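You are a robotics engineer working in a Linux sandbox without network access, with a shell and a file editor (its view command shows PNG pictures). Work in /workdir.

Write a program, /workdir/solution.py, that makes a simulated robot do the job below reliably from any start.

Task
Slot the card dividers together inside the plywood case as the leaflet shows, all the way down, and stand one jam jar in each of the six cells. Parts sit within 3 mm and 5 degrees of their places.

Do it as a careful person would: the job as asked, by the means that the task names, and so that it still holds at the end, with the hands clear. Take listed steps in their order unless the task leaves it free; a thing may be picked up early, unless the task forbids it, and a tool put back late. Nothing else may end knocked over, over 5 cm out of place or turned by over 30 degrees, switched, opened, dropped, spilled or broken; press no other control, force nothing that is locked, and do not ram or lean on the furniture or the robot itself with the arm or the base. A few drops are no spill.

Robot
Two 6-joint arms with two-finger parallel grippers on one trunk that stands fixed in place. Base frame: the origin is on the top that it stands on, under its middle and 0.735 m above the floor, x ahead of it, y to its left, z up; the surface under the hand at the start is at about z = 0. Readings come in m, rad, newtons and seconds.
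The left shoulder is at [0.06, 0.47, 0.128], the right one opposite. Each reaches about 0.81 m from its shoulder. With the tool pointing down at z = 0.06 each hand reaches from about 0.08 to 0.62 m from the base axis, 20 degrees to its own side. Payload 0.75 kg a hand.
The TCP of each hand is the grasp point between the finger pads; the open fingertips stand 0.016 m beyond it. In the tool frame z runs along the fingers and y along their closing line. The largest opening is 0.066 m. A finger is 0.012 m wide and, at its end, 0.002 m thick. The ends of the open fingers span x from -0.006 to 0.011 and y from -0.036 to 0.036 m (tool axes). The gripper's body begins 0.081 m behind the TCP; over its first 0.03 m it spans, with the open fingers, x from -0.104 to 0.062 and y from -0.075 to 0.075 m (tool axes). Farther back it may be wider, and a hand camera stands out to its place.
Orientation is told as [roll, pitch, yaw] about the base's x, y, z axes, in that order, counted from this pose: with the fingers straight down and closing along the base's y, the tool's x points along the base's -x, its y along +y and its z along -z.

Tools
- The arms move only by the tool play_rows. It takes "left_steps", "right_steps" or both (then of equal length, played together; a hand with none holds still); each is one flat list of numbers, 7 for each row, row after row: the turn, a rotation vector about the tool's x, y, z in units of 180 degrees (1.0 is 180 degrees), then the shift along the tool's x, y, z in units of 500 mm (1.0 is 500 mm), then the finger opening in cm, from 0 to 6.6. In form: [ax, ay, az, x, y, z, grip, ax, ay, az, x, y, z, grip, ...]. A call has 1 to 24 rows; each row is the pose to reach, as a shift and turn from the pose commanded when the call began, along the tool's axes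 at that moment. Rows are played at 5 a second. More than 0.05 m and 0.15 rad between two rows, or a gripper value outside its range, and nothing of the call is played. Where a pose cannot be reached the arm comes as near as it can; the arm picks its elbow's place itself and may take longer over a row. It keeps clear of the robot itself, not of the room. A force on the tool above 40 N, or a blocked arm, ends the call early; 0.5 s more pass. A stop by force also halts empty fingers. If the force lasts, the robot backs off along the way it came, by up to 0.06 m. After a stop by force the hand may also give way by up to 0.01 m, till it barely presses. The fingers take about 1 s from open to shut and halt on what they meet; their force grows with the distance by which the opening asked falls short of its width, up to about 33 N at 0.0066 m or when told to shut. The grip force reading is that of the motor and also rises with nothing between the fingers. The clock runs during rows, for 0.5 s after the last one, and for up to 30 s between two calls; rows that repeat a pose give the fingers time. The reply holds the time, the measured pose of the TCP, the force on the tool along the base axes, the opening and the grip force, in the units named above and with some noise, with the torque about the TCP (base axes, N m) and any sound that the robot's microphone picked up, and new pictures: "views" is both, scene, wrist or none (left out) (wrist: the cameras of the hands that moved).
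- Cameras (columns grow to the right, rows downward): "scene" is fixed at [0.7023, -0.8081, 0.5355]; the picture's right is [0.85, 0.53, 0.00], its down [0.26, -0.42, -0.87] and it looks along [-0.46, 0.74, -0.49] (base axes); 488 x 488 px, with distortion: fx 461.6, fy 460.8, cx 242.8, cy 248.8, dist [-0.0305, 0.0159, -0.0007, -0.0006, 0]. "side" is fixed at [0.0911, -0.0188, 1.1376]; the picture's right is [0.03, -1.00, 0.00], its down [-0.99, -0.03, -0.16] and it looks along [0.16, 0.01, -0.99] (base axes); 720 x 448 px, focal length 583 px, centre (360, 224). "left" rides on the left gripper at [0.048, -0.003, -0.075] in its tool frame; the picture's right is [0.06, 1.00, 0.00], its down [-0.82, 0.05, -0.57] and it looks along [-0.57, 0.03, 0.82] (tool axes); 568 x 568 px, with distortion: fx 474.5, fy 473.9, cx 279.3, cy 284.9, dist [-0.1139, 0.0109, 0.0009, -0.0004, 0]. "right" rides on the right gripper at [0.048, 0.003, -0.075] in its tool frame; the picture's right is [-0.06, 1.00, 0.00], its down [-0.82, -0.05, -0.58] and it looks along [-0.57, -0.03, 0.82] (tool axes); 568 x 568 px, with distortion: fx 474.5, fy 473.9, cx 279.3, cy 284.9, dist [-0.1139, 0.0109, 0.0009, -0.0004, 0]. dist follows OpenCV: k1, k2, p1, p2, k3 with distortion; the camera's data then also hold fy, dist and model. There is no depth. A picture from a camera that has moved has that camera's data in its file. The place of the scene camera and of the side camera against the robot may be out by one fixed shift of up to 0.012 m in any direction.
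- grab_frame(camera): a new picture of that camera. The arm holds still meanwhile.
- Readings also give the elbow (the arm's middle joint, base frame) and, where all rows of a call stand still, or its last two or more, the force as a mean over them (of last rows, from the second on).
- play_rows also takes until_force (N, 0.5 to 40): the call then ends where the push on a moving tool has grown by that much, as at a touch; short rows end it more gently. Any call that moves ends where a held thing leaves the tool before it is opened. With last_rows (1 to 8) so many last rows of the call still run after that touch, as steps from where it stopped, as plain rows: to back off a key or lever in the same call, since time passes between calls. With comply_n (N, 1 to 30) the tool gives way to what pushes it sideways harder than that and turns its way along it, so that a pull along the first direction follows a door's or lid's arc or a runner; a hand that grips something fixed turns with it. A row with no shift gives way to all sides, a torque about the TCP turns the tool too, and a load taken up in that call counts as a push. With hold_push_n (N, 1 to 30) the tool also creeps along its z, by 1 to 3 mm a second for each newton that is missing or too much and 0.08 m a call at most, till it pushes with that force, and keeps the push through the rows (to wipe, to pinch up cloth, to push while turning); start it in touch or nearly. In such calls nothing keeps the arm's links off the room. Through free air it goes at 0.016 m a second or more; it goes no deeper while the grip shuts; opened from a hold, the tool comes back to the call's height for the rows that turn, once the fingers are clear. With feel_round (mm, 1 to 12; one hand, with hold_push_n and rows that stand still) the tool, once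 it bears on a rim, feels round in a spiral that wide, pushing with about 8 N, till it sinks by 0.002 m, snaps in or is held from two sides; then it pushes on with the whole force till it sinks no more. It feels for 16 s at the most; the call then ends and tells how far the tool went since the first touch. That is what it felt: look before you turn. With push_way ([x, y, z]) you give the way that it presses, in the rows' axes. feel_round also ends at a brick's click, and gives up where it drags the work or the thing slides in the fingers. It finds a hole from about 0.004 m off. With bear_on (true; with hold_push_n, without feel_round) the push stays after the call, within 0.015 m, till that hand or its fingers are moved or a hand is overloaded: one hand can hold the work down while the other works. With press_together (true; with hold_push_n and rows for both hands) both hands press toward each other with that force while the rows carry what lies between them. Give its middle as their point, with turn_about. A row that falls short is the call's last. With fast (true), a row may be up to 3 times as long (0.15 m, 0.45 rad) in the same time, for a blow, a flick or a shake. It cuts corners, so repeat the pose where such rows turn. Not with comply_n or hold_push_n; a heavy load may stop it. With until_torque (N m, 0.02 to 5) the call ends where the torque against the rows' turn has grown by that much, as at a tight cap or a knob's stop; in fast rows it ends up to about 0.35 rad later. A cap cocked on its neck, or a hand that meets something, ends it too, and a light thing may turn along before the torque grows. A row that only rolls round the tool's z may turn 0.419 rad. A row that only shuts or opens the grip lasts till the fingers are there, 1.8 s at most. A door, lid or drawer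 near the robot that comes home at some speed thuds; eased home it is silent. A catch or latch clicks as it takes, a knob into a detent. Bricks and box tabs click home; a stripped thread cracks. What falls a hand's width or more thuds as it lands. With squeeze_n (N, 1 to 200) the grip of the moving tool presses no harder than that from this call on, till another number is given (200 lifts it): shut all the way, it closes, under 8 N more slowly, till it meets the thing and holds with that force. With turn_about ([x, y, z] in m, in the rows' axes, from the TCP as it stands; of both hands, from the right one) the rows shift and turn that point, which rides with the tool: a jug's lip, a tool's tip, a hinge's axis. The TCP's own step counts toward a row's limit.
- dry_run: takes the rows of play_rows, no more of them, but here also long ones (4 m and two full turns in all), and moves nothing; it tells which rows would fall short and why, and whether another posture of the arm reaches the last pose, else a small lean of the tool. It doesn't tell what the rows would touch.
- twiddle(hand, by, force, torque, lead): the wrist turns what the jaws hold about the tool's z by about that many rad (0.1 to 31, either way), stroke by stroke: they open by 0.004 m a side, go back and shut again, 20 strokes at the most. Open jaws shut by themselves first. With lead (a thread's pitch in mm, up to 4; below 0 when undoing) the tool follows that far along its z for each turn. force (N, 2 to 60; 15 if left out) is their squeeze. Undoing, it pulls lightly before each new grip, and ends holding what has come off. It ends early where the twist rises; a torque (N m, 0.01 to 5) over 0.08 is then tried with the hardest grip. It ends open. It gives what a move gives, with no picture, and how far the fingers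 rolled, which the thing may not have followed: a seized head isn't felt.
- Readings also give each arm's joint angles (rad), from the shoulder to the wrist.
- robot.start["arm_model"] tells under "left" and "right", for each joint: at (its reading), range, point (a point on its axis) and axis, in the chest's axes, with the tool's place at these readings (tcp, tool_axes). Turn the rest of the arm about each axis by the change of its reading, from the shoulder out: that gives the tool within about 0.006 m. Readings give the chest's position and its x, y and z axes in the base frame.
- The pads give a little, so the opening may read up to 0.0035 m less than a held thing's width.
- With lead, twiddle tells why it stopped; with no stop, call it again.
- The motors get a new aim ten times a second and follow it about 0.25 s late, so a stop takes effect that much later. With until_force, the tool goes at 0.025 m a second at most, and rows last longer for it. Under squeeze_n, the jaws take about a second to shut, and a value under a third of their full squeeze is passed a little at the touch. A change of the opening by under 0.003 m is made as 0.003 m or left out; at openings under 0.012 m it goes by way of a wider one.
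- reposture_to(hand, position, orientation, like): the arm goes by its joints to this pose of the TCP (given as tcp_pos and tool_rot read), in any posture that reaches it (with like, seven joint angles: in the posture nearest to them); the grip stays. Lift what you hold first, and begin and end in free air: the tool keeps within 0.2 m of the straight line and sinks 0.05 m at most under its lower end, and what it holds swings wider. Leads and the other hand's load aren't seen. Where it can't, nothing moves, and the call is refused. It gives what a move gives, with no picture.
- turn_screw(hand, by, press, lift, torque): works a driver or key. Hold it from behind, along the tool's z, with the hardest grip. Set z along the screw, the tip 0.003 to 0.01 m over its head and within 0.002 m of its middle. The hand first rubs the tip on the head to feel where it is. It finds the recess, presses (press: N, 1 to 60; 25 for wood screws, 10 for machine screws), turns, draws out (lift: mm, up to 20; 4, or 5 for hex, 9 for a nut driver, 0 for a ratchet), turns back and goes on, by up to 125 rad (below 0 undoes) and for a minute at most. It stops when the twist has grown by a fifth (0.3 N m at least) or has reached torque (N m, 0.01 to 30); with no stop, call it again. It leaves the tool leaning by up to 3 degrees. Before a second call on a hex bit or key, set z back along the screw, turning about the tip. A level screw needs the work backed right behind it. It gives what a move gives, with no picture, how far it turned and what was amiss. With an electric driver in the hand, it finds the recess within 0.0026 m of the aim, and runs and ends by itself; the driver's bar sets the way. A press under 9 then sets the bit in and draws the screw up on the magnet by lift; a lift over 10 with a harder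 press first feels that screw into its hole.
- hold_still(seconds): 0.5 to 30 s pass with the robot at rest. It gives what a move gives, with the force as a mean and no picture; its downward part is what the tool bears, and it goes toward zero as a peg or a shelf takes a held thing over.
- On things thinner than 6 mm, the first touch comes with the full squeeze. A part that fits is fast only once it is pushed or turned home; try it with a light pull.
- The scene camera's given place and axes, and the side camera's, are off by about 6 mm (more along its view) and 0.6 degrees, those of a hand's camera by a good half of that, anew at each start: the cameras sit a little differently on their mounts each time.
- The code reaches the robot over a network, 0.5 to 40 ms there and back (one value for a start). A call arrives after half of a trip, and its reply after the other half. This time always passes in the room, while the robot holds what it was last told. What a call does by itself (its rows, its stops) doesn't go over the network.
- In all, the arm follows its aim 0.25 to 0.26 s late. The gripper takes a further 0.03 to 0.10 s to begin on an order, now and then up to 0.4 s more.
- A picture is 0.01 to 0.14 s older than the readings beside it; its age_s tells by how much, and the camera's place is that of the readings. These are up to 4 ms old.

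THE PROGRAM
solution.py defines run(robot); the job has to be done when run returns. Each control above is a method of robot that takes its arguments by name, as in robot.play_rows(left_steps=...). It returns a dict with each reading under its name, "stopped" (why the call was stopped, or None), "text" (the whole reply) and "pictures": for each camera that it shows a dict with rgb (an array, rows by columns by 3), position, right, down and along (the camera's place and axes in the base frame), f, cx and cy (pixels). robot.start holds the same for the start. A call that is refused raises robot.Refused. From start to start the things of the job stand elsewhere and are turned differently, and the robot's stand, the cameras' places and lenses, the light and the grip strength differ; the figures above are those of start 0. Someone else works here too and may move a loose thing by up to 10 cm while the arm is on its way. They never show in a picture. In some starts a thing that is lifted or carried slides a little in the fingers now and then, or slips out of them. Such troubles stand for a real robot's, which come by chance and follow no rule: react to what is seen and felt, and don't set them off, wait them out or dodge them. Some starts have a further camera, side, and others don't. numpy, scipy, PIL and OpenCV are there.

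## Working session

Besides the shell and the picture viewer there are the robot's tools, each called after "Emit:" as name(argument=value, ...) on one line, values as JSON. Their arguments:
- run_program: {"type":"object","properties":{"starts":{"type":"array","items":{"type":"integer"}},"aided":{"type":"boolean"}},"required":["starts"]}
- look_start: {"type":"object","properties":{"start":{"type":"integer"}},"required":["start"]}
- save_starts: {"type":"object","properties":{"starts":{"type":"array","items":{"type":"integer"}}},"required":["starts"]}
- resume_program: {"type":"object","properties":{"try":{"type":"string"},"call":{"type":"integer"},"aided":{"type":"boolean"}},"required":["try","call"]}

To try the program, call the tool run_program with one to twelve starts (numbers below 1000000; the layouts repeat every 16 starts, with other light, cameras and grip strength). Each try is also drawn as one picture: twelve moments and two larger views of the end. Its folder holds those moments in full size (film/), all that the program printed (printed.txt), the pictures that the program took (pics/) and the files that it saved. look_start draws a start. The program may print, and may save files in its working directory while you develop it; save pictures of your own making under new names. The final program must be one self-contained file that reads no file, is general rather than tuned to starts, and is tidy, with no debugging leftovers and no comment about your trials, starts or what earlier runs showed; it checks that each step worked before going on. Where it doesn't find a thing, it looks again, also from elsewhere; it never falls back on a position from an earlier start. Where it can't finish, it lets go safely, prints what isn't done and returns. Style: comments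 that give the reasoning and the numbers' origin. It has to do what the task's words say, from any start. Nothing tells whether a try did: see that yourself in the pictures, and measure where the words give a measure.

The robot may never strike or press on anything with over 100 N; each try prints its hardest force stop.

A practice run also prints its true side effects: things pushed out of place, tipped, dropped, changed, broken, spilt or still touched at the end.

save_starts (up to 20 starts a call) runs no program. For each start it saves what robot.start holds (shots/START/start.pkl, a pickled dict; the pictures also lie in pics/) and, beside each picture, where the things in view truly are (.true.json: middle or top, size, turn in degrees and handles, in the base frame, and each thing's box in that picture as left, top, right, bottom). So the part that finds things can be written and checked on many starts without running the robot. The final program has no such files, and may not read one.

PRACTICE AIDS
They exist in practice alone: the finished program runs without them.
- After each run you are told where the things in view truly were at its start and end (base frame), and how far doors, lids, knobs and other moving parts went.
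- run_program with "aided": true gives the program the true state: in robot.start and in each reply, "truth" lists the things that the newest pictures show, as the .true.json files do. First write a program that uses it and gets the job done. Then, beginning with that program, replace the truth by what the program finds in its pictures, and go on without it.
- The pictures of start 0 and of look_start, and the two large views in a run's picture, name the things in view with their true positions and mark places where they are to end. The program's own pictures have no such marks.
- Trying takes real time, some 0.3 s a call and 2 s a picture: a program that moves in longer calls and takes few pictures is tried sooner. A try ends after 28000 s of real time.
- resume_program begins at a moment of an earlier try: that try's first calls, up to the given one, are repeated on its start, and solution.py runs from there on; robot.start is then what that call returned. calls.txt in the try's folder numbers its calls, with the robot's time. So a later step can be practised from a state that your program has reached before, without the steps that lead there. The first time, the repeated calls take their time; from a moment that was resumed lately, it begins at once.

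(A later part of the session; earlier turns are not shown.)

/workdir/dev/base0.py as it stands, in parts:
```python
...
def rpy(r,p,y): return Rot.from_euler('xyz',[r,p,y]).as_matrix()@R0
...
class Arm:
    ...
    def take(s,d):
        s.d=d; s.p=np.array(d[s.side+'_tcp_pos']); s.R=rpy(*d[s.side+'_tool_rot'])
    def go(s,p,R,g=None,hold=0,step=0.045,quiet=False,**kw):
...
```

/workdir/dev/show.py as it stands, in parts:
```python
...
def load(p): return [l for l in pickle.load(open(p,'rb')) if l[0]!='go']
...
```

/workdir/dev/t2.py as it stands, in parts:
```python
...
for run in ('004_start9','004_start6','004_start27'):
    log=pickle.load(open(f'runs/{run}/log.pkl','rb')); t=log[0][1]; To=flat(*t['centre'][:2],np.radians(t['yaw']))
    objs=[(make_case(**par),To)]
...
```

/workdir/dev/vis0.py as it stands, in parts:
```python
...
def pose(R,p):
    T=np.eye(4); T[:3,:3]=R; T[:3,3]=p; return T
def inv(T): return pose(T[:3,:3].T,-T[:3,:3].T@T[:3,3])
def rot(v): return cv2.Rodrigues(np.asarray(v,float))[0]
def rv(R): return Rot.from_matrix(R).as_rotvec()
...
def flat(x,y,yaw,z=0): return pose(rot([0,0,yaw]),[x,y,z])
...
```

View /workdir/dev/v.png

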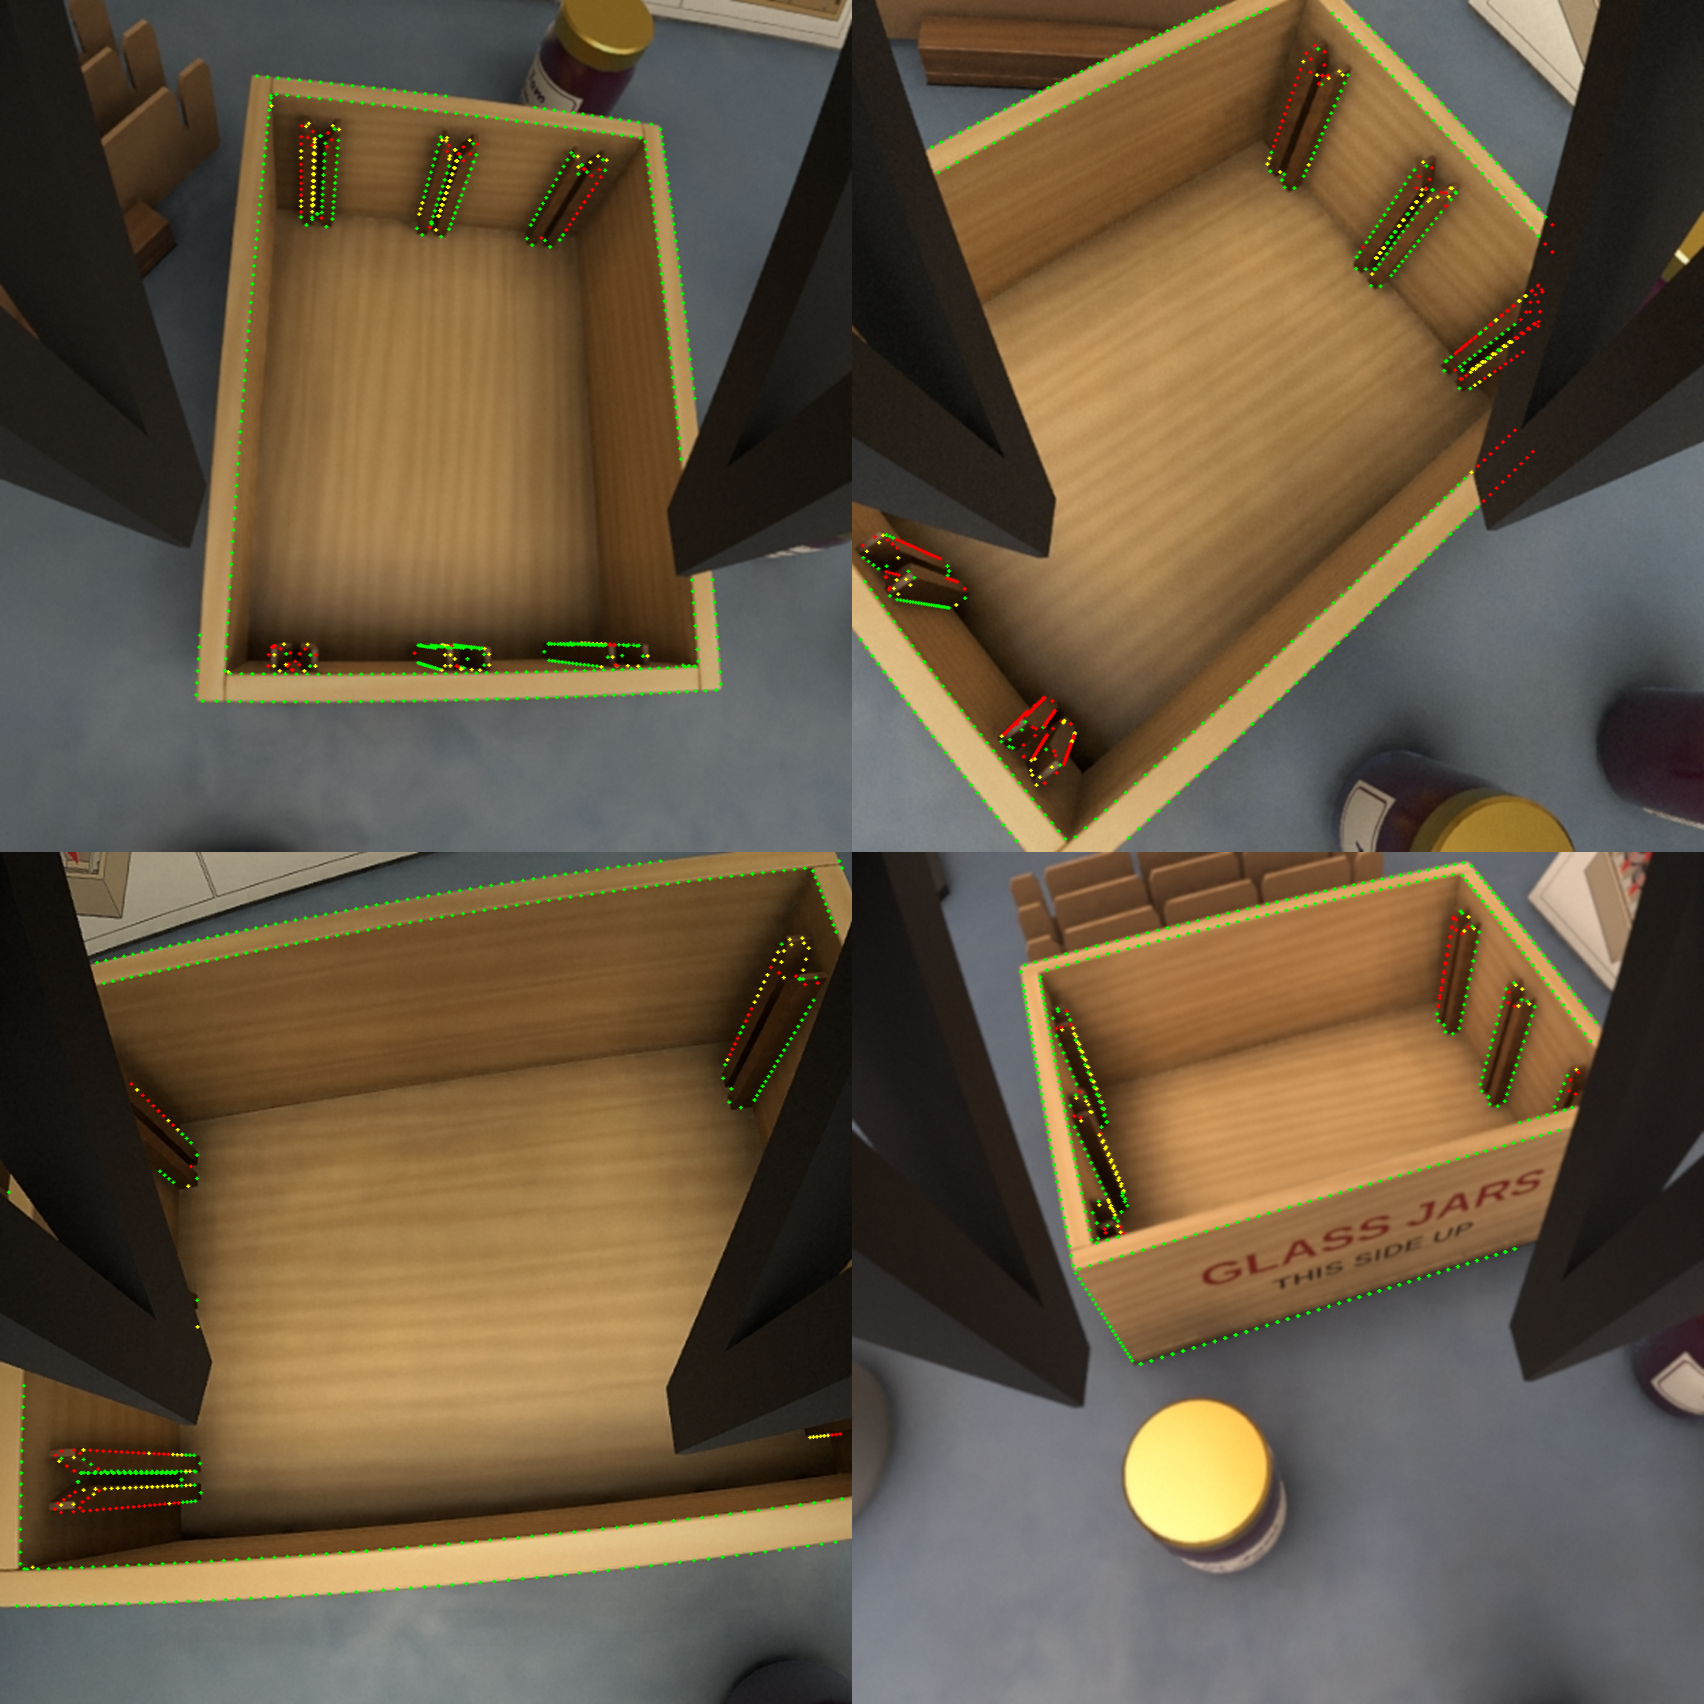

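```bash
cd /workdir; cat > dev/t3.py <<'E'
import sys,time; sys.path.insert(0,'dev')
from vis0 import *
np.set_printoptions(linewidth=200,suppress=True)
V=pickle.load(open('dev/views.pkl','rb'))
R0=np.diag([-1.,1,-1])
def Rz(a): return rot([0,0,a])
def Ry(a): return rot([0,a,0])
def fk(side,q,axes=False):
    sg=1 if side=='left' else -1
    T=pose(Rz(q[0]),[0.06,0.47*sg,0.128]); fr=[(T,2)]
    T=T@pose(Ry(q[1]),[0,0,0]); fr.append((T,1))
    T=T@pose(Ry(q[2]),[0.06,0,0.3]); fr.append((T,1))
    T=T@pose(Rz(q[3]),[0,0,0.2]); fr.append((T,2))
    T=T@pose(Ry(q[4]),[0,0,0.1]); fr.append((T,1))
    T=T@pose(Rz(q[5]),[0,0,0.1047]); fr.append((T,2))
    T=T@pose(np.eye(3),[0,0,0.095])
    return (T,fr) if axes else T
def getq(side,d):
    q=np.array(d[side+'_joint angles'])[[0,1,3,4,5,6]]
    return q*(np.array([-1,1,1,-1,1,-1]) if side=='left' else 1)
def tool(side,d): return pose(Rot.from_euler('xyz',d[side+'_tool_rot']).as_matrix()@R0,d[side+'_tcp_pos'])
def lg(T): return np.r_[T[:3,3],rv(T[:3,:3])]
if __name__=='__main__':
  for side in ('left','right'):
    e=np.array([lg(inv(fk(side,getq(side,v['d'])))@tool(side,v['d'])) for v in V if v['side']==side]); print('fk',e.mean(0)*1000,e.std(0)*1000)
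    e=np.array([lg(inv(tool(side,v['d']))@v['cam']) for v in V if v['side']==side]); print('mount',e.mean(0)*1000,e.std(0)*1000)
  for run in ('004_start9','004_start27'):
   for side in ('left',):
    prev=None
    for v in V:
        if v['run']!=run or v['side']!=side: continue
        q=getq(side,v['d']); M=inv(fk(side,q))@v['cam']; dq=np.zeros(6)
        for it in range(4):
            f=lambda x: lg(inv(v['T'])@fk(side,q+x)@M)
            J=np.stack([(f(dq+1e-6*e)-f(dq))*1e6 for e in np.eye(6)],1); dq-=np.linalg.solve(J,f(dq))
        print(v['name'],round(v['st']['good'],2),np.round(q,2),np.round(np.degrees(dq),2),'' if prev is None else np.round(np.degrees(q-prev),0)); prev=q
E
python3 dev/t3.py
```

```text
fk [ 0.19828709  0.03173554 -0.13454018  0.03495101 -0.74143802 -0.60465582] [0.32223944 0.37645448 0.33778268 0.96838241 0.85555119 0.93074441]
mount [  47.4616209    -2.32685727  -75.34233641 -489.8605175  -462.21870851 1459.86708041] [0.75535922 0.81570462 0.27924256 1.51919396 1.35350094 0.73608667]
fk [ 0.23005493  0.07601138 -0.16710501 -0.0619478  -0.99541117  0.81680681] [0.31048199 0.35707522 0.28764917 1.01698843 1.05168425 1.07201329]
mount [  47.87494462    3.21114614  -73.26665961 -468.28829979 -497.4459311  1575.17663382] [0.36945484 0.31039111 0.23318604 1.28489245 1.24051979 0.96994312]
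l0 0.72 [-1.18  0.4   0.93 -0.41  1.7  -1.38] [-1.15  0.72 -0.79  2.68  0.27  1.44] 
l1 0.78 [-1.2   0.42  0.9  -0.42  1.68 -1.43] [-1.17  0.69 -0.73  2.73  0.22  1.49] [-1.  1. -2. -1. -1. -3.]
l2 0.73 [-1.26  0.39  0.93 -0.38  1.64 -1.49] [-1.58  0.46 -0.08  3.39 -0.38  1.35] [-3. -2.  2.  2. -2. -4.]
l3 0.85 [-1.03  0.49  0.99 -0.08  1.89  0.28] [-0.87  0.37 -0.15  2.15  0.1   1.84] [ 13.   6.   3.  17.  14. 102.]
l4 0.78 [-0.97  0.39  1.22 -0.1   1.76  0.39] [-1.09  0.59 -1.06  2.4   1.31  1.51] [ 4. -6. 13. -1. -8.  6.]
l5 0.73 [-0.98  0.39  1.21 -0.11  1.76  0.39] [-0.85  0.45 -0.11  2.11 -0.02  1.95] [-0. -0. -0. -1.  1.  0.]
l6 0.68 [-1.35  0.53  0.89 -0.05  1.73 -1.12] [-1.2   0.17  0.36  2.96 -0.54  1.53] [-21.   8. -18.   4.  -2. -87.]
l7 0.7 [-1.38  0.46  1.08 -0.02  1.6  -1.14] [-1.01  0.39 -0.01  2.74 -0.26  1.67] [-2. -4. 11.  1. -8. -1.]
l8 0.72 [-1.34  0.46  1.07 -0.04  1.52 -1.14] [-1.19  0.22  0.31  2.97 -0.57  1.31] [ 2.  0. -0. -1. -4.  0.]
l9 0.83 [-0.94  0.09  1.35 -0.1   1.64  0.61] [-1.04  0.52 -0.36  2.27  0.21  1.69] [ 23. -21.  16.  -4.   6. 100.]
l10 0.86 [-0.95  0.08  1.36 -0.1   1.64  0.6 ] [-0.97  0.56 -0.42  2.21  0.25  1.79] [-1. -1.  1.  0.  0. -1.]
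l11 0.87 [-0.96 -0.01  1.5  -0.14  1.56  0.54] [-0.95  0.58 -0.39  2.23  0.19  1.87] [-0. -5.  8. -2. -4. -3.]
l12 0.8 [-1.04  0.26  1.2  -0.39  1.79 -0.48] [-0.98  0.28 -0.04  2.33 -0.12  1.83] [ -5.  16. -18. -15.  13. -58.]
l13 0.76 [-1.04  0.26  1.2  -0.43  1.79 -0.45] [-1.01  0.28 -0.05  2.32 -0.11  1.8 ] [ 0.  0.  0. -2.  0.  1.]
l14 0.79 [-1.07  0.24  1.23 -0.41  1.76 -0.48] [-1.    0.3  -0.05  2.35 -0.12  1.82] [-2. -1.  2.  1. -2. -2.]
l15 0.45 [-1.01  0.43  1.06 -0.56  1.76 -0.83] [-0.87  1.23 -1.99  2.19  1.39  1.11] [  4.  11. -10.  -8.   0. -20.]
l16 0.34 [-0.98  0.44  1.09 -0.71  1.73 -0.76] [ 1.55  4.89 -8.66 -0.84  8.65  1.69] [ 1.  0.  2. -8. -1.  4.]
l17 0.69 [-0.97  0.36  1.27 -0.76  1.63 -0.69] [-1.15  0.17  0.09  2.42 -0.36  1.73] [ 1. -4. 10. -3. -6.  4.]
l18 0.54 [-1.23  0.32  1.22 -0.18  1.33 -1.56] [ 0.4   1.82 -3.31  0.46  2.56  2.07] [-15.  -3.  -3.  34. -17. -50.]
l19 0.68 [-1.24  0.42  1.02 -0.15  1.49 -1.57] [-1.01  0.77 -0.81  2.7   0.39  1.65] [ -1.   6. -11.   2.   9.  -0.]
l20 0.7 [-1.26  0.44  1.02 -0.12  1.47 -1.64] [-1.03  0.68 -0.63  2.73  0.27  1.67] [-1.  1. -0.  2. -1. -4.]
l21 0.48 [-1.12  0.62  0.82 -0.32  1.86 -0.84] [-1.47  1.66 -2.8   2.54  1.95  0.55] [  8.  10. -11. -11.  23.  45.]
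l22 0.24 [-1.1   0.57  0.88 -0.35  1.82 -0.76] [-0.9  -3.29  5.81  2.23 -4.66  0.26] [ 1. -3.  3. -2. -2.  5.]
l23 0.42 [-1.1   0.65  0.72 -0.38  1.88 -0.8 ] [-1.7  -3.23  6.19  3.69 -4.75  1.52] [ 0.  5. -9. -2.  4. -2.]
l24 0.79 [-1.24  0.3   1.13 -0.3   1.45 -1.71] [-1.14  0.78 -0.83  2.84  0.43  1.46] [ -8. -20.  23.   5. -25. -52.]
l25 0.74 [-1.24  0.24  1.25 -0.28  1.37 -1.73] [-1.16  0.74 -0.74  2.85  0.36  1.42] [ 0. -4.  7.  1. -5. -1.]
l26 0.74 [-1.24  0.28  1.13 -0.27  1.46 -1.74] [-1.1   0.93 -1.12  2.77  0.66  1.44] [ 0.  2. -7.  1.  5. -1.]
l27 0.5 [-1.34  0.45  1.17  0.25  1.72  0.16] [-0.66  1.9  -3.59  2.49  3.42  3.1 ] [ -6.  10.   2.  30.  15. 109.]
l28 0.76 [-1.36  0.45  1.08  0.28  1.73  0.19] [-0.71  0.5  -0.44  2.14  0.13  2.06] [-1. -0. -5.  2.  1.  2.]
l29 0.69 [-1.35  0.5   0.94  0.3   1.8   0.29] [-0.68  0.45 -0.43  2.07  0.13  2.06] [ 1.  3. -9.  1.  4.  6.]
l30 0.77 [-1.11  0.29  1.15 -0.11  1.77  0.17] [-0.87  0.46 -0.26  2.17  0.08  1.88] [ 14. -12.  12. -23.  -2.  -7.]
l31 0.84 [-1.13  0.32  1.04 -0.05  1.81  0.09] [-0.78  0.57 -0.55  2.16  0.26  2.  ] [-1.  2. -6.  3.  2. -5.]
l32 0.81 [-1.12  0.44  0.85  0.04  1.91  0.2 ] [-0.89  0.63 -0.77  2.24  0.51  1.84] [  1.   7. -11.   5.   6.   6.]
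l33 0.86 [-1.17  0.23  1.09 -0.01  1.9  -0.12] [-0.78  0.47 -0.39  2.17  0.15  2.  ] [ -3. -12.  14.  -3.  -1. -18.]
l34 0.89 [-1.18  0.26  1.04  0.01  1.97 -0.05] [-0.8   0.39 -0.29  2.18  0.15  1.93] [-0.  2. -3.  1.  4.  4.]
l35 0.85 [-1.16  0.24  1.08  0.04  2.01  0.06] [-0.73  0.3  -0.03  2.12 -0.08  1.96] [ 1. -1.  2.  2.  2.  6.]
l0 0.73 [-1.37  0.56  0.84 -0.01  1.68 -1.96] [ 0.09 -1.02  1.41  0.59  0.9  -2.23] 
l1 0.75 [-1.37  0.56  0.82  0.    1.69 -2.03] [ 0.05 -1.02  1.45  0.64  0.88 -2.27] [ 0. -1. -1.  1.  1. -4.]
l2 0.69 [-1.34  0.45  1.   -0.01  1.54 -2.02] [-0.03 -0.57  0.77  0.77  1.31 -2.26] [ 2. -6. 10. -1. -9.  1.]
l3 0.61 [-0.97  0.55  0.8  -0.29  2.01 -0.67] [ 0.83 -0.15 -0.06  0.43  1.7  -1.53] [ 21.   5. -11. -16.  27.  77.]
l4 0.56 [-0.96  0.52  0.92 -0.3   1.92 -0.6 ] [ 0.81 -0.02 -0.21  0.42  1.75 -1.57] [ 1. -1.  6. -1. -5.  4.]
l5 0.55 [-0.93  0.52  1.   -0.32  1.89 -0.56] [ 0.82  0.22 -0.63  0.36  2.06 -1.73] [ 2. -1.  5. -1. -2.  3.]
l6 0.79 [-0.77  0.26  1.44 -0.13  1.52  0.91] [ 0.4   1.18 -2.    0.62  2.34 -2.04] [  9. -14.  25.  11. -21.  84.]
l7 0.76 [-0.77  0.27  1.37 -0.15  1.57  0.86] [ 0.37  1.13 -2.    0.64  2.39 -2.13] [ 0.  0. -4. -1.  3. -3.]
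l8 0.76 [-0.77  0.28  1.32 -0.15  1.61  0.87] [ 1.05  0.98 -0.24 -0.57  0.03 -1.01] [ 0.  1. -3. -0.  2.  1.]
l9 0.88 [-0.89 -0.37  2.11 -0.07  1.08  0.22] [ 1.35  0.58 -1.14  0.02  2.16 -0.79] [ -7. -37.  45.   5. -30. -38.]
l10 0.86 [-0.96 -0.38  2.11  0.02  1.08  0.09] [ 0.79  0.33 -0.42  0.41  1.17 -1.8 ] [-4. -1.  0.  5. -0. -7.]
l11 0.87 [-0.96 -0.36  2.11 -0.06  1.06  0.15] [ 0.87  0.45 -0.49  0.34  1.16 -1.59] [ 0.  1.  0. -4. -1.  4.]
l12 0.8 [-0.83  0.4   0.96  0.04  1.74  1.86] [-0.05  1.3  -2.47  0.59  2.42 -2.41] [  8.  44. -66.   6.  39.  98.]
l13 0.76 [-0.81  0.39  0.99  0.08  1.72  1.78] [ 0.    1.47 -2.61  0.59  2.52 -2.36] [ 1. -1.  2.  2. -1. -5.]
l14 0.73 [-0.83  0.4   0.99  0.12  1.67  1.75] [ 0.05  1.59 -2.88  0.59  2.7  -2.25] [-1.  1. -0.  3. -3. -2.]
l15 0.83 [-0.93  0.03  1.66 -0.07  1.52  0.55] [ 0.79  0.89 -1.51  0.54  2.16 -1.57] [ -6. -21.  38. -11.  -9. -69.]
l16 0.8 [-0.92  0.07  1.64 -0.09  1.59  0.61] [ 0.69  0.94 -1.49  0.6   2.11 -1.69] [ 1.  3. -1. -1.  4.  3.]
l17 0.85 [-0.87  0.11  1.61 -0.16  1.6   0.7 ] [ 0.56  0.98 -1.61  0.69  2.2  -1.93] [ 2.  2. -2. -4.  1.  5.]
l18 0.71 [-1.11  0.12  1.4  -0.09  1.66 -0.45] [ 0.63 -0.41  0.42  0.77  0.99 -1.68] [-13.   1. -12.   4.   4. -66.]
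l19 0.74 [-1.13  0.12  1.41 -0.08  1.64 -0.5 ] [ 0.64 -0.59  0.67  0.77  0.8  -1.76] [-1.  0.  0.  1. -1. -3.]
l20 0.73 [-1.16  0.11  1.47 -0.04  1.57 -0.54] [ 0.67 -0.41  0.32  0.69  1.08 -1.75] [-2. -1.  4.  2. -4. -3.]
l21 0.73 [-0.93  0.17  1.31 -0.48  1.49 -1.47] [ 0.64 -0.85  1.02  0.07  1.22 -1.51] [ 13.   4.  -9. -25.  -4. -53.]
l22 0.66 [-0.95  0.2   1.25 -0.46  1.47 -1.5 ] [ 0.67 -0.77  0.89  0.07  1.32 -1.56] [-1.  1. -4.  1. -1. -1.]
l23 0.64 [-0.97  0.23  1.24 -0.4   1.5  -1.47] [ 0.59 -0.8   0.92  0.13  1.22 -1.62] [-1.  2. -0.  3.  1.  2.]
l24 0.73 [-1.26  0.28  1.34  0.09  1.6  -0.86] [ 0.67 -0.51  0.21  0.56  1.38 -1.72] [-17.   3.   6.  29.   6.  35.]
l25 0.71 [-1.24  0.31  1.33  0.08  1.59 -0.83] [ 0.62 -0.49  0.18  0.64  1.4  -1.73] [ 1.  2. -0. -1. -0.  2.]
l26 0.69 [-1.25  0.31  1.33  0.09  1.57 -0.84] [ 0.64 -0.52  0.25  0.55  1.36 -1.72] [-0.  0. -0.  0. -1. -1.]
l27 0.59 [-1.07  0.61  0.81 -0.21  2.   -1.04] [ 0.65 -0.49  0.31  0.46  1.56 -1.8 ] [ 10.  17. -30. -17.  24. -11.]
l28 0.6 [-1.07  0.62  0.83 -0.2   1.92 -1.07] [ 0.58 -0.25 -0.09  0.45  1.84 -1.96] [-0.  0.  1.  1. -4. -2.]
l29 0.52 [-1.07  0.6   0.91 -0.17  1.89 -1.09] [ 0.57 -0.81  0.78  0.51  1.23 -1.64] [-0. -1.  4.  2. -2. -1.]
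l30 0.83 [-0.86  0.37  1.04  0.1   1.87  1.04] [ 0.42  1.34 -2.31  0.55  2.31 -1.89] [ 12. -13.   8.  16.  -1. 122.]
l31 0.85 [-0.9   0.34  1.1   0.14  1.8   1.01] [ 0.5   1.18 -2.07  0.47  2.15 -1.83] [-2. -2.  3.  2. -4. -2.]
l32 0.83 [-0.92  0.21  1.3   0.15  1.7   0.99] [ 0.49  1.16 -2.    0.55  2.19 -1.83] [-1. -8. 12.  1. -6. -1.]
l33 0.78 [-1.22  0.32  0.97 -0.13  1.85 -1.26] [ 0.52 -1.09  1.25  0.58  0.91 -1.79] [ -17.    6.  -19.  -16.    9. -129.]
l34 0.76 [-1.22  0.32  1.05 -0.12  1.81 -1.27] [ 0.41 -0.75  0.71  0.69  1.27 -1.9 ] [ 0.  0.  4.  1. -3. -1.]
l35 0.72 [-1.19  0.43  0.84 -0.16  1.87 -1.21] [ 0.2  -1.22  1.75  1.    0.53 -1.93] [  2.   6. -12.  -2.   4.   4.]
```

```bash
cd /workdir; cat > dev/t4.py <<'E'
import sys,time; sys.path.insert(0,'dev')
from t3 import *
from scipy.optimize import least_squares
# gravity torque approx
MASS=[0,0.8,0.5,0.3,0.2,0.7]; COM=[[0,0,0],[0.02,0,0.2],[0,0,0.1],[0,0,0.05],[0,0,0.05],[-0.01,0,0.0]]
def grav(side,q):
    T,fr=fk(side,q,True); tau=np.zeros(6)
    for i,(F,a) in enumerate(fr):
        for j in range(i,6):
            c=ap(fr[j][0],np.array(COM[j])); tau[i]+=np.cross(c-F[:3,3],[0,0,-9.81*MASS[j]])@F[:3,a]
    return tau
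for run in ('004_start9','004_start6','004_start27'):
  for side in ('left','right'):
    vs=[v for v in V if v['run']==run and v['side']==side]; prev=None
    for v in vs:
        v['q']=getq(side,v['d']); v['dq']=v['q']-(prev if prev is not None else v['q']); prev=v['q']; v['tau']=grav(side,v['q'])
    vs=[v for v in vs if v['st']['good']>0.55]
    for mode in (0,1,2):
        def dq(x,v): return x[:6]+(mode>=1)*x[15:21]*v['tau']+(mode>=2)*x[21:27]*np.tanh(v['dq']/0.01)
        def res(x,v):
            P=fk(side,v['q']+dq(x,v))@inv(fk(side,v['q']))@v['cam']@tw(x[6:12])
            return lg(inv(P)@v['To']@flat(*x[12:15])@inv(v['To'])@v['T'])
        for v in vs:
            C=np.linalg.inv(v['st']['H'])*9+np.diag([.0003**2]*3+[.001**2]*3); v['W']=np.linalg.inv(np.linalg.cholesky(C))
        f=lambda x: np.concatenate([v['W']@res(x,v) for v in vs]+[x/np.r_[[.05]*6,[.005]*3,[.01]*3,.001,.001,.01,[.01]*12]])
        s=least_squares(f,np.zeros(27),loss='soft_l1',x_scale=0.01); x=s.x
        r=np.array([res(x,v) for v in vs]); 
        # residual at the tcp
        rt=r[:,:3]+np.cross(r[:,3:],[0,0,0.2])
        print(run,side,mode,len(vs),'cost %.0f'%s.cost,'res mm',np.round(np.median(abs(rt),0)*1480,2),'deg',np.round(np.degrees(np.median(abs(r[:,3:]),0)*1.48),2),'| dq',np.round(np.degrees(x[:6]),2),'mount',np.round(x[6:9]*1000,1),np.round(np.degrees(x[9:12]),2))
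        if mode==2: print('     flex',np.round(np.degrees(x[15:21]),2),'lash',np.round(np.degrees(x[21:27]),2),'case',np.round(x[12:15]*1000,1))
E
time python3 dev/t4.py
```

```text
004_start9 left 0 29 cost 28 res mm [0.33 0.27 0.36] deg [0.15 0.14 0.03] | dq [-0.94  0.19 -0.12  2.46  0.38  1.9 ] mount [ 0.2 -1.3  1.2] [-0.28 -0.15 -0.04]
004_start9 left 1 29 cost 25 res mm [0.29 0.22 0.26] deg [0.11 0.14 0.04] | dq [-0.97  0.23 -0.66  2.49  0.37  1.87] mount [ 0.3 -0.9  0.7] [-0.29 -0.17 -0.05]
004_start9 left 2 29 cost 24 res mm [0.27 0.2  0.32] deg [0.12 0.15 0.05] | dq [-0.97  0.17 -0.62  2.49  0.38  1.86] mount [ 0.3 -0.9  0.7] [-0.3  -0.18 -0.05]
     flex [ 0.    0.02  0.12 -0.21 -0.41  0.08] lash [ 0.   -0.01  0.    0.    0.01  0.01] case [-0.1  1.6 -2.6]
004_start9 right 0 31 cost 105 res mm [0.38 0.55 0.52] deg [0.26 0.16 0.11] | dq [ 2.59  0.42 -0.4  -6.04 -1.15  0.07] mount [ -2.4  -0.3 -10.3] [ 0.11 -0.23 -0.15]
004_start9 right 1 31 cost 101 res mm [0.39 0.52 0.64] deg [0.24 0.13 0.09] | dq [ 2.69  0.83  0.64 -6.12 -1.31  0.09] mount [ -2.7   0.2 -11.1] [ 0.1  -0.18 -0.11]
004_start9 right 2 31 cost 100 res mm [0.33 0.48 0.65] deg [0.25 0.14 0.09] | dq [ 2.69  0.82  0.54 -6.12 -1.3   0.08] mount [ -2.7   0.2 -11. ] [ 0.1  -0.18 -0.11]
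     flex [ 0.   -0.04 -0.25 -0.27 -0.07 -0.01] lash [-0.01 -0.02 -0.01  0.01 -0.    0.01] case [-0.1 -0.6 14.3]
004_start6 left 0 34 cost 63 res mm [0.22 0.45 0.52] deg [0.17 0.12 0.12] | dq [ 1.25 -0.23 -0.27 -2.8   1.4  -0.67] mount [0.8 2.7 0.7] [ 0.01 -0.23 -0.27]
004_start6 left 1 34 cost 61 res mm [0.24 0.38 0.49] deg [0.2  0.12 0.1 ] | dq [ 1.25 -0.25  0.37 -2.79  1.35 -0.68] mount [0.9 2.8 0.4] [ 0.01 -0.25 -0.25]
004_start6 left 2 34 cost 60 res mm [0.26 0.46 0.43] deg [0.21 0.12 0.1 ] | dq [ 1.25 -0.26  0.5  -2.8   1.34 -0.68] mount [0.9 2.8 0.5] [ 0.01 -0.24 -0.26]
     flex [ 0.   -0.   -0.17 -0.11  0.09  0.03] lash [ 0.01  0.   -0.01  0.02 -0.01 -0.  ] case [ 0.2 -0.   3.7]
004_start6 right 0 29 cost 201 res mm [0.3  0.35 0.51] deg [0.22 0.15 0.14] | dq [-0.39  0.5  -1.05 -2.75  4.89  2.14] mount [-4.9 -1.7 -1.5] [0.15 0.19 0.21]
004_start6 right 1 29 cost 196 res mm [0.33 0.38 0.59] deg [0.18 0.16 0.12] | dq [-0.32  1.09  1.05 -2.8   4.76  2.13] mount [-4.9 -1.  -2.6] [0.11 0.22 0.25]
004_start6 right 2 29 cost 193 res mm [0.31 0.37 0.68] deg [0.2  0.15 0.12] | dq [-0.31  1.16  1.3  -2.81  4.71  2.18] mount [-4.7 -0.9 -2.6] [0.12 0.22 0.26]
     flex [ 0.   -0.07 -0.6  -0.49  0.26  0.13] lash [-0.    0.   -0.03 -0.02  0.01 -0.05] case [  4.4  -1.4 -29.4]
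004_start27 left 0 34 cost 54 res mm [0.18 0.35 0.5 ] deg [0.23 0.11 0.05] | dq [ 0.17 -0.04 -0.36  0.6   1.69 -2.2 ] mount [4.1 0.7 0.7] [ 0.01 -0.01 -0.16]
004_start27 left 1 34 cost 53 res mm [0.16 0.33 0.48] deg [0.24 0.11 0.05] | dq [ 0.16  0.06 -0.57  0.61  1.65 -2.19] mount [4.1 1.  0.3] [ 0.01  0.   -0.15]
004_start27 left 2 34 cost 51 res mm [0.16 0.29 0.36] deg [0.26 0.09 0.05] | dq [ 0.16  0.06 -0.39  0.6   1.64 -2.2 ] mount [4.  1.  0.3] [ 0.    0.   -0.15]
     flex [ 0.   -0.01  0.01 -0.18 -0.12 -0.01] lash [ 0.   -0.02 -0.    0.   -0.01  0.01] case [ 0.6 -0.9  1.7]
004_start27 right 0 26 cost 112 res mm [0.61 0.44 0.54] deg [0.18 0.22 0.03] | dq [ 0.97  0.28 -0.92 -3.28  1.52 -4.21] mount [ 2.7 -0.3 -9. ] [ 0.37  0.14 -0.04]
004_start27 right 1 26 cost 112 res mm [0.58 0.37 0.54] deg [0.18 0.22 0.03] | dq [ 0.94  0.04 -0.97 -3.27  1.51 -4.24] mount [ 2.7 -0.4 -8.9] [ 0.38  0.14 -0.03]
004_start27 right 2 26 cost 110 res mm [0.61 0.43 0.52] deg [0.16 0.25 0.04] | dq [ 0.95  0.09 -1.07 -3.29  1.5  -4.24] mount [ 2.6 -0.4 -8.8] [ 0.38  0.15 -0.02]
     flex [0.   0.01 0.06 0.03 0.02 0.02] lash [-0.    0.02  0.02 -0.02  0.03  0.01] case [ 0.5  2.7 -9.6]
real	0m58.528s
user	0m58.601s
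sys	0m0.062s
```

```bash
cd /workdir
cat > dev/t5.py <<'E'
import sys,time; sys.path.insert(0,'dev')
from t3 import *
import matplotlib; matplotlib.use('Agg'); import matplotlib.pyplot as plt
MASS=[0,0.8,0.5,0.3,0.2,0.7]; COM=[[0,0,0],[0.02,0,0.2],[0,0,0.1],[0,0,0.05],[0,0,0.05],[-0.01,0,0.0]]
def ik(side,T):
    sg=1 if side=='left' else -1; p=T[:3,3]; R=T[:3,:3]
    sh=np.array([0.06,0.47*sg,0.128]); w=np.array(p)-0.1997*R[:,2]-sh
    az=np.arctan2(w[1],w[0]); r=np.hypot(w[0],w[1]); d=np.linalg.norm(w)
    a,b=np.hypot(.3,.06),0.3
    up=np.arctan2(r,w[2])-np.arccos((a*a+d*d-b*b)/(2*a*d)); fo=up+np.pi-np.arccos((a*a+b*b-d*d)/(2*a*b))
    M=(Rz(az)@Ry(fo)).T@R
    return np.array([az,up-0.1974,fo-up+0.1974,np.arctan2(M[1,2],M[0,2]),np.arccos(M[2,2]),np.arctan2(M[2,1],-M[2,0])])
if __name__=='__main__':
  fig,ax=plt.subplots(2,3,figsize=(15,8))
  for run,c in zip(('004_start9','004_start6','004_start27'),'rgb'):
    log=pickle.load(open(f'runs/{run}/log.pkl','rb'))
    for side,mk in zip(('left','right'),'ox'):
        G=[l for l in log if l[0]=='go' and l[1]==side]
        qc=np.array([ik(side,pose(l[4],l[3])) for l in G]); qm=np.array([ik(side,tool(side,l[2])) for l in G])
        for j in range(6): ax.flat[j].plot(np.arcsinh((qc[1:,j]-qc[:-1,j])*50),(qm-qc)[1:,j]*1000,mk,color=c,ms=4); ax.flat[j].grid(True)
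  plt.tight_layout(); plt.savefig('dev/v.png',dpi=90)
E
python3 dev/t5.py
```

```text
Traceback (most recent call last):
  File "/workdir/dev/t5.py", line 3, in <module>
    import matplotlib; matplotlib.use('Agg'); import matplotlib.pyplot as plt
    ^^^^^^^^^^^^^^^^^
ModuleNotFoundError: No module named 'matplotlib'
```

View /workdir/dev/v.png

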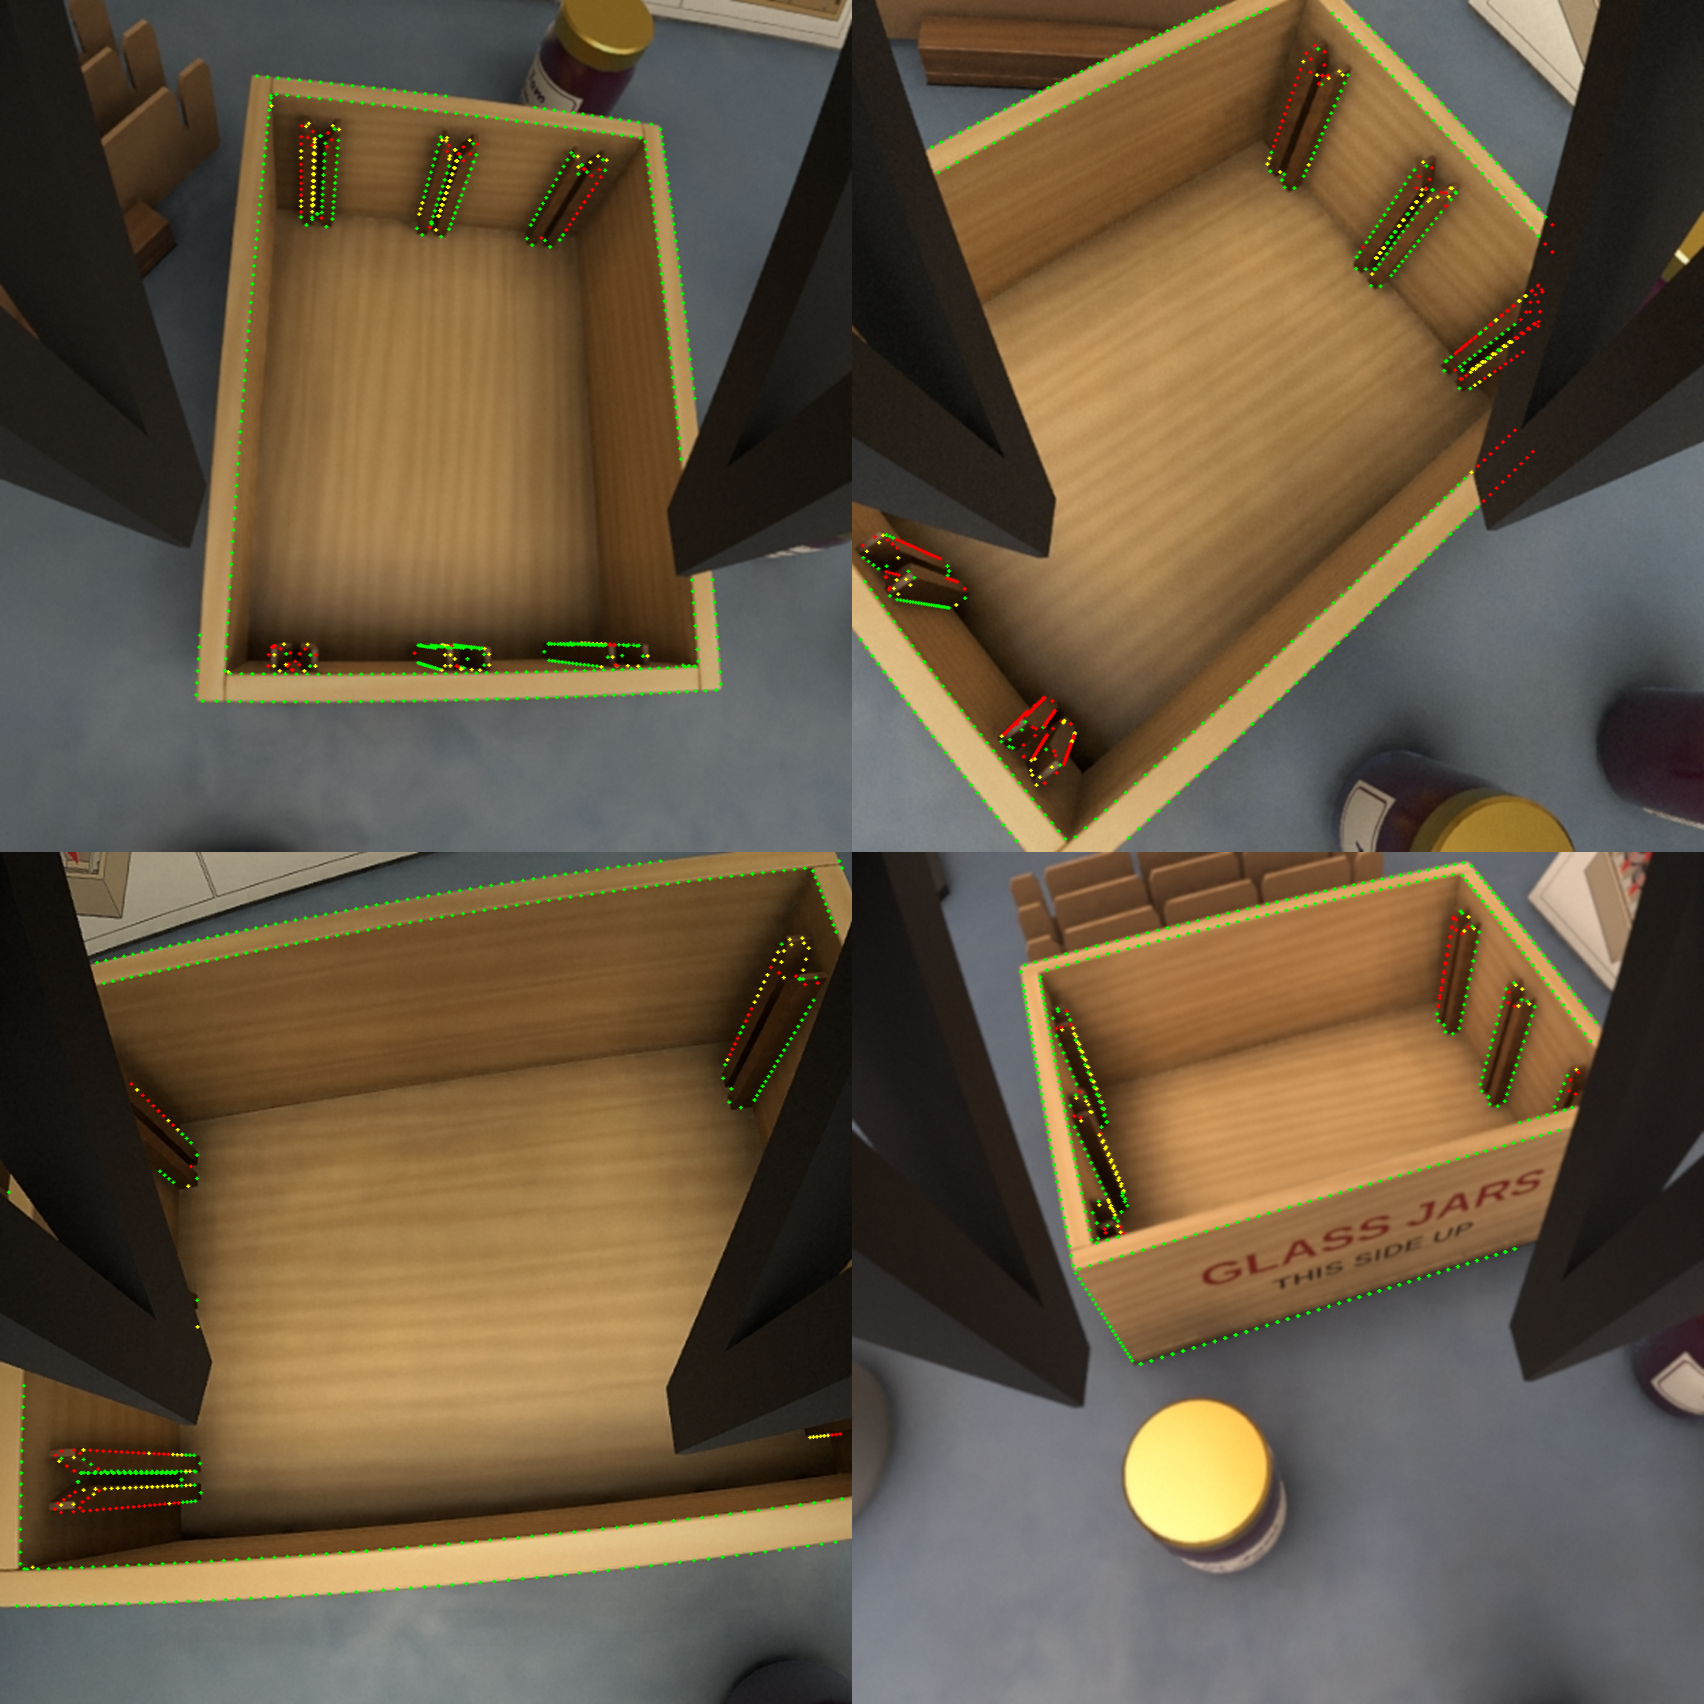

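```bash
cd /workdir; sed -i '/matplotlib/d; /^if __name__/,$d' dev/t5.py; cat > dev/t6.py <<'E'
import sys; sys.path.insert(0,'dev')
from t5 import *
for run in ('004_start9','004_start6','004_start27'):
    log=pickle.load(open(f'runs/{run}/log.pkl','rb'))
    for side in ('left','right'):
        G=[l for l in log if l[0]=='go' and l[1]==side]
        qc=np.array([ik(side,pose(l[4],l[3])) for l in G]); qm=np.array([ik(side,tool(side,l[2])) for l in G])
        out=''
        for j in range(6):
            dq=qc[1:,j]-qc[:-1,j]; e=(qm-qc)[1:,j]*1000; a=dq>.03; b=dq<-.03
            out+=' | %5.1f(%3.1f) %5.1f(%3.1f)'%(np.median(e[a]),e[a].std(),np.median(e[b]),e[b].std())
        print(run,side[0],out)
E
python3 dev/t6.py
cat > dev/ex3.py <<'E'
def Rz(a): return Rot.from_rotvec([0,0,a]).as_matrix()
def Ry(a): return Rot.from_rotvec([0,a,0]).as_matrix()
def ik(side,p,R):
    sg=1 if side=='left' else -1
    sh=np.array([0.06,0.47*sg,0.128]); w=np.array(p)-0.1997*R[:,2]-sh
    az=np.arctan2(w[1],w[0]); r=np.hypot(w[0],w[1]); d=np.linalg.norm(w)
    a,b=np.hypot(.3,.06),0.3
    up=np.arctan2(r,w[2])-np.arccos((a*a+d*d-b*b)/(2*a*d)); fo=up+np.pi-np.arccos((a*a+b*b-d*d)/(2*a*b))
    M=(Rz(az)@Ry(fo)).T@R
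    return np.array([az,up-0.1974,fo-up+0.1974,np.arctan2(M[1,2],M[0,2]),np.arccos(M[2,2]),np.arctan2(M[2,1],-M[2,0])])
def fk(side,q):
    sg=1 if side=='left' else -1
    R=Rz(q[0])@Ry(q[1]); p=np.array([0.06,0.47*sg,0.128])+R@[.06,0,.3]; R=R@Ry(q[2]); p=p+R@[0,0,.3]; R=R@Rz(q[3])@Ry(q[4])@Rz(q[5])
    return p+.1997*R[:,2],R
def run(robot):
    np.set_printoptions(linewidth=200,suppress=True)
    log=[]; L=Arm(robot,'left',log); Arm(robot,'right',log).go([.3,-.45,.3],rpy(0,0,0),quiet=True)
    p=[0.33,0.05,0.18]; R=rpy(0,0,0); q0=ik('left',p,R)
    def rep(t,qc): print(t,'cmd',np.round((qc-q0)*1000,1),'meas',np.round((ik('left',L.p,L.R)-q0)*1000,1),'F',L.d['left_force'],'t',L.d['time_s'])
    L.go(p,R,quiet=True); rep('arr',q0)
    for s in (0.5,0.5,1,2,4,8,16):
        L.take(robot.hold_still(seconds=s)); rep('hold',q0)
    for k in [4,8,12,16,20,24,28,24,20,16,12,8,4,0,-4,-8,0]:
        q=q0+k*1e-3; L.go(*fk('left',q),quiet=True); rep('step',q)
    for s in (1,2,4):
        L.take(robot.hold_still(seconds=s)); rep('hold',q0)
    for i in range(3):
        L.go(p,R,quiet=True); rep('same',q0)
E
cat dev/base0.py dev/ex3.py > solution.py
```

```text
004_start9 l  |  -2.4(5.8)  -1.4(2.6) |  -8.0(9.4)  16.2(6.5) |  -1.5(5.4)  10.4(4.1) |   1.2(4.0)   9.2(6.1) |  -6.0(5.1)  -0.1(3.9) |  -2.4(3.0)   2.7(4.1)
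004_start9 r  |  -0.6(2.7)   2.6(2.4) |  -5.9(2.0)  15.7(8.0) |  -2.7(6.4)   4.4(3.8) |  -6.7(3.8)  -3.2(2.5) |  -5.0(3.1)   5.7(4.5) |  -3.7(3.6)   4.6(3.6)
004_start6 l  |  -1.6(3.8)  -0.1(1.1) |  -3.3(6.1)  25.9(9.9) | -12.1(8.6)   2.4(11.0) |  -0.3(4.3)   6.1(2.6) |  -0.7(7.4)   6.8(4.2) |  -6.1(3.6)   2.5(2.8)
004_start6 r  |   2.1(3.8)   1.0(3.4) |  -5.6(6.2)  13.0(6.5) |  -5.9(6.2)  -0.5(10.4) |  -5.7(3.6)  -1.7(4.7) |  -4.8(4.7)   2.3(3.9) |  -3.2(4.8)   5.1(2.7)
004_start27 l  |   0.1(6.0)   1.0(3.6) |  -8.6(3.0)  15.6(7.2) |  -5.4(6.0)   9.0(3.8) |  -4.6(4.5)   5.8(2.2) |  -0.2(2.5)   3.4(4.2) |  -3.2(5.3)   4.6(2.7)
004_start27 r  |  -0.9(1.7)   4.1(2.6) |  -6.3(4.4)  15.3(3.7) |  -6.0(3.3)   9.6(10.2) |  -9.0(3.9)  -3.2(3.2) |  -2.3(7.2)   6.0(2.5) |  -0.3(3.4)   5.9(3.6)
```

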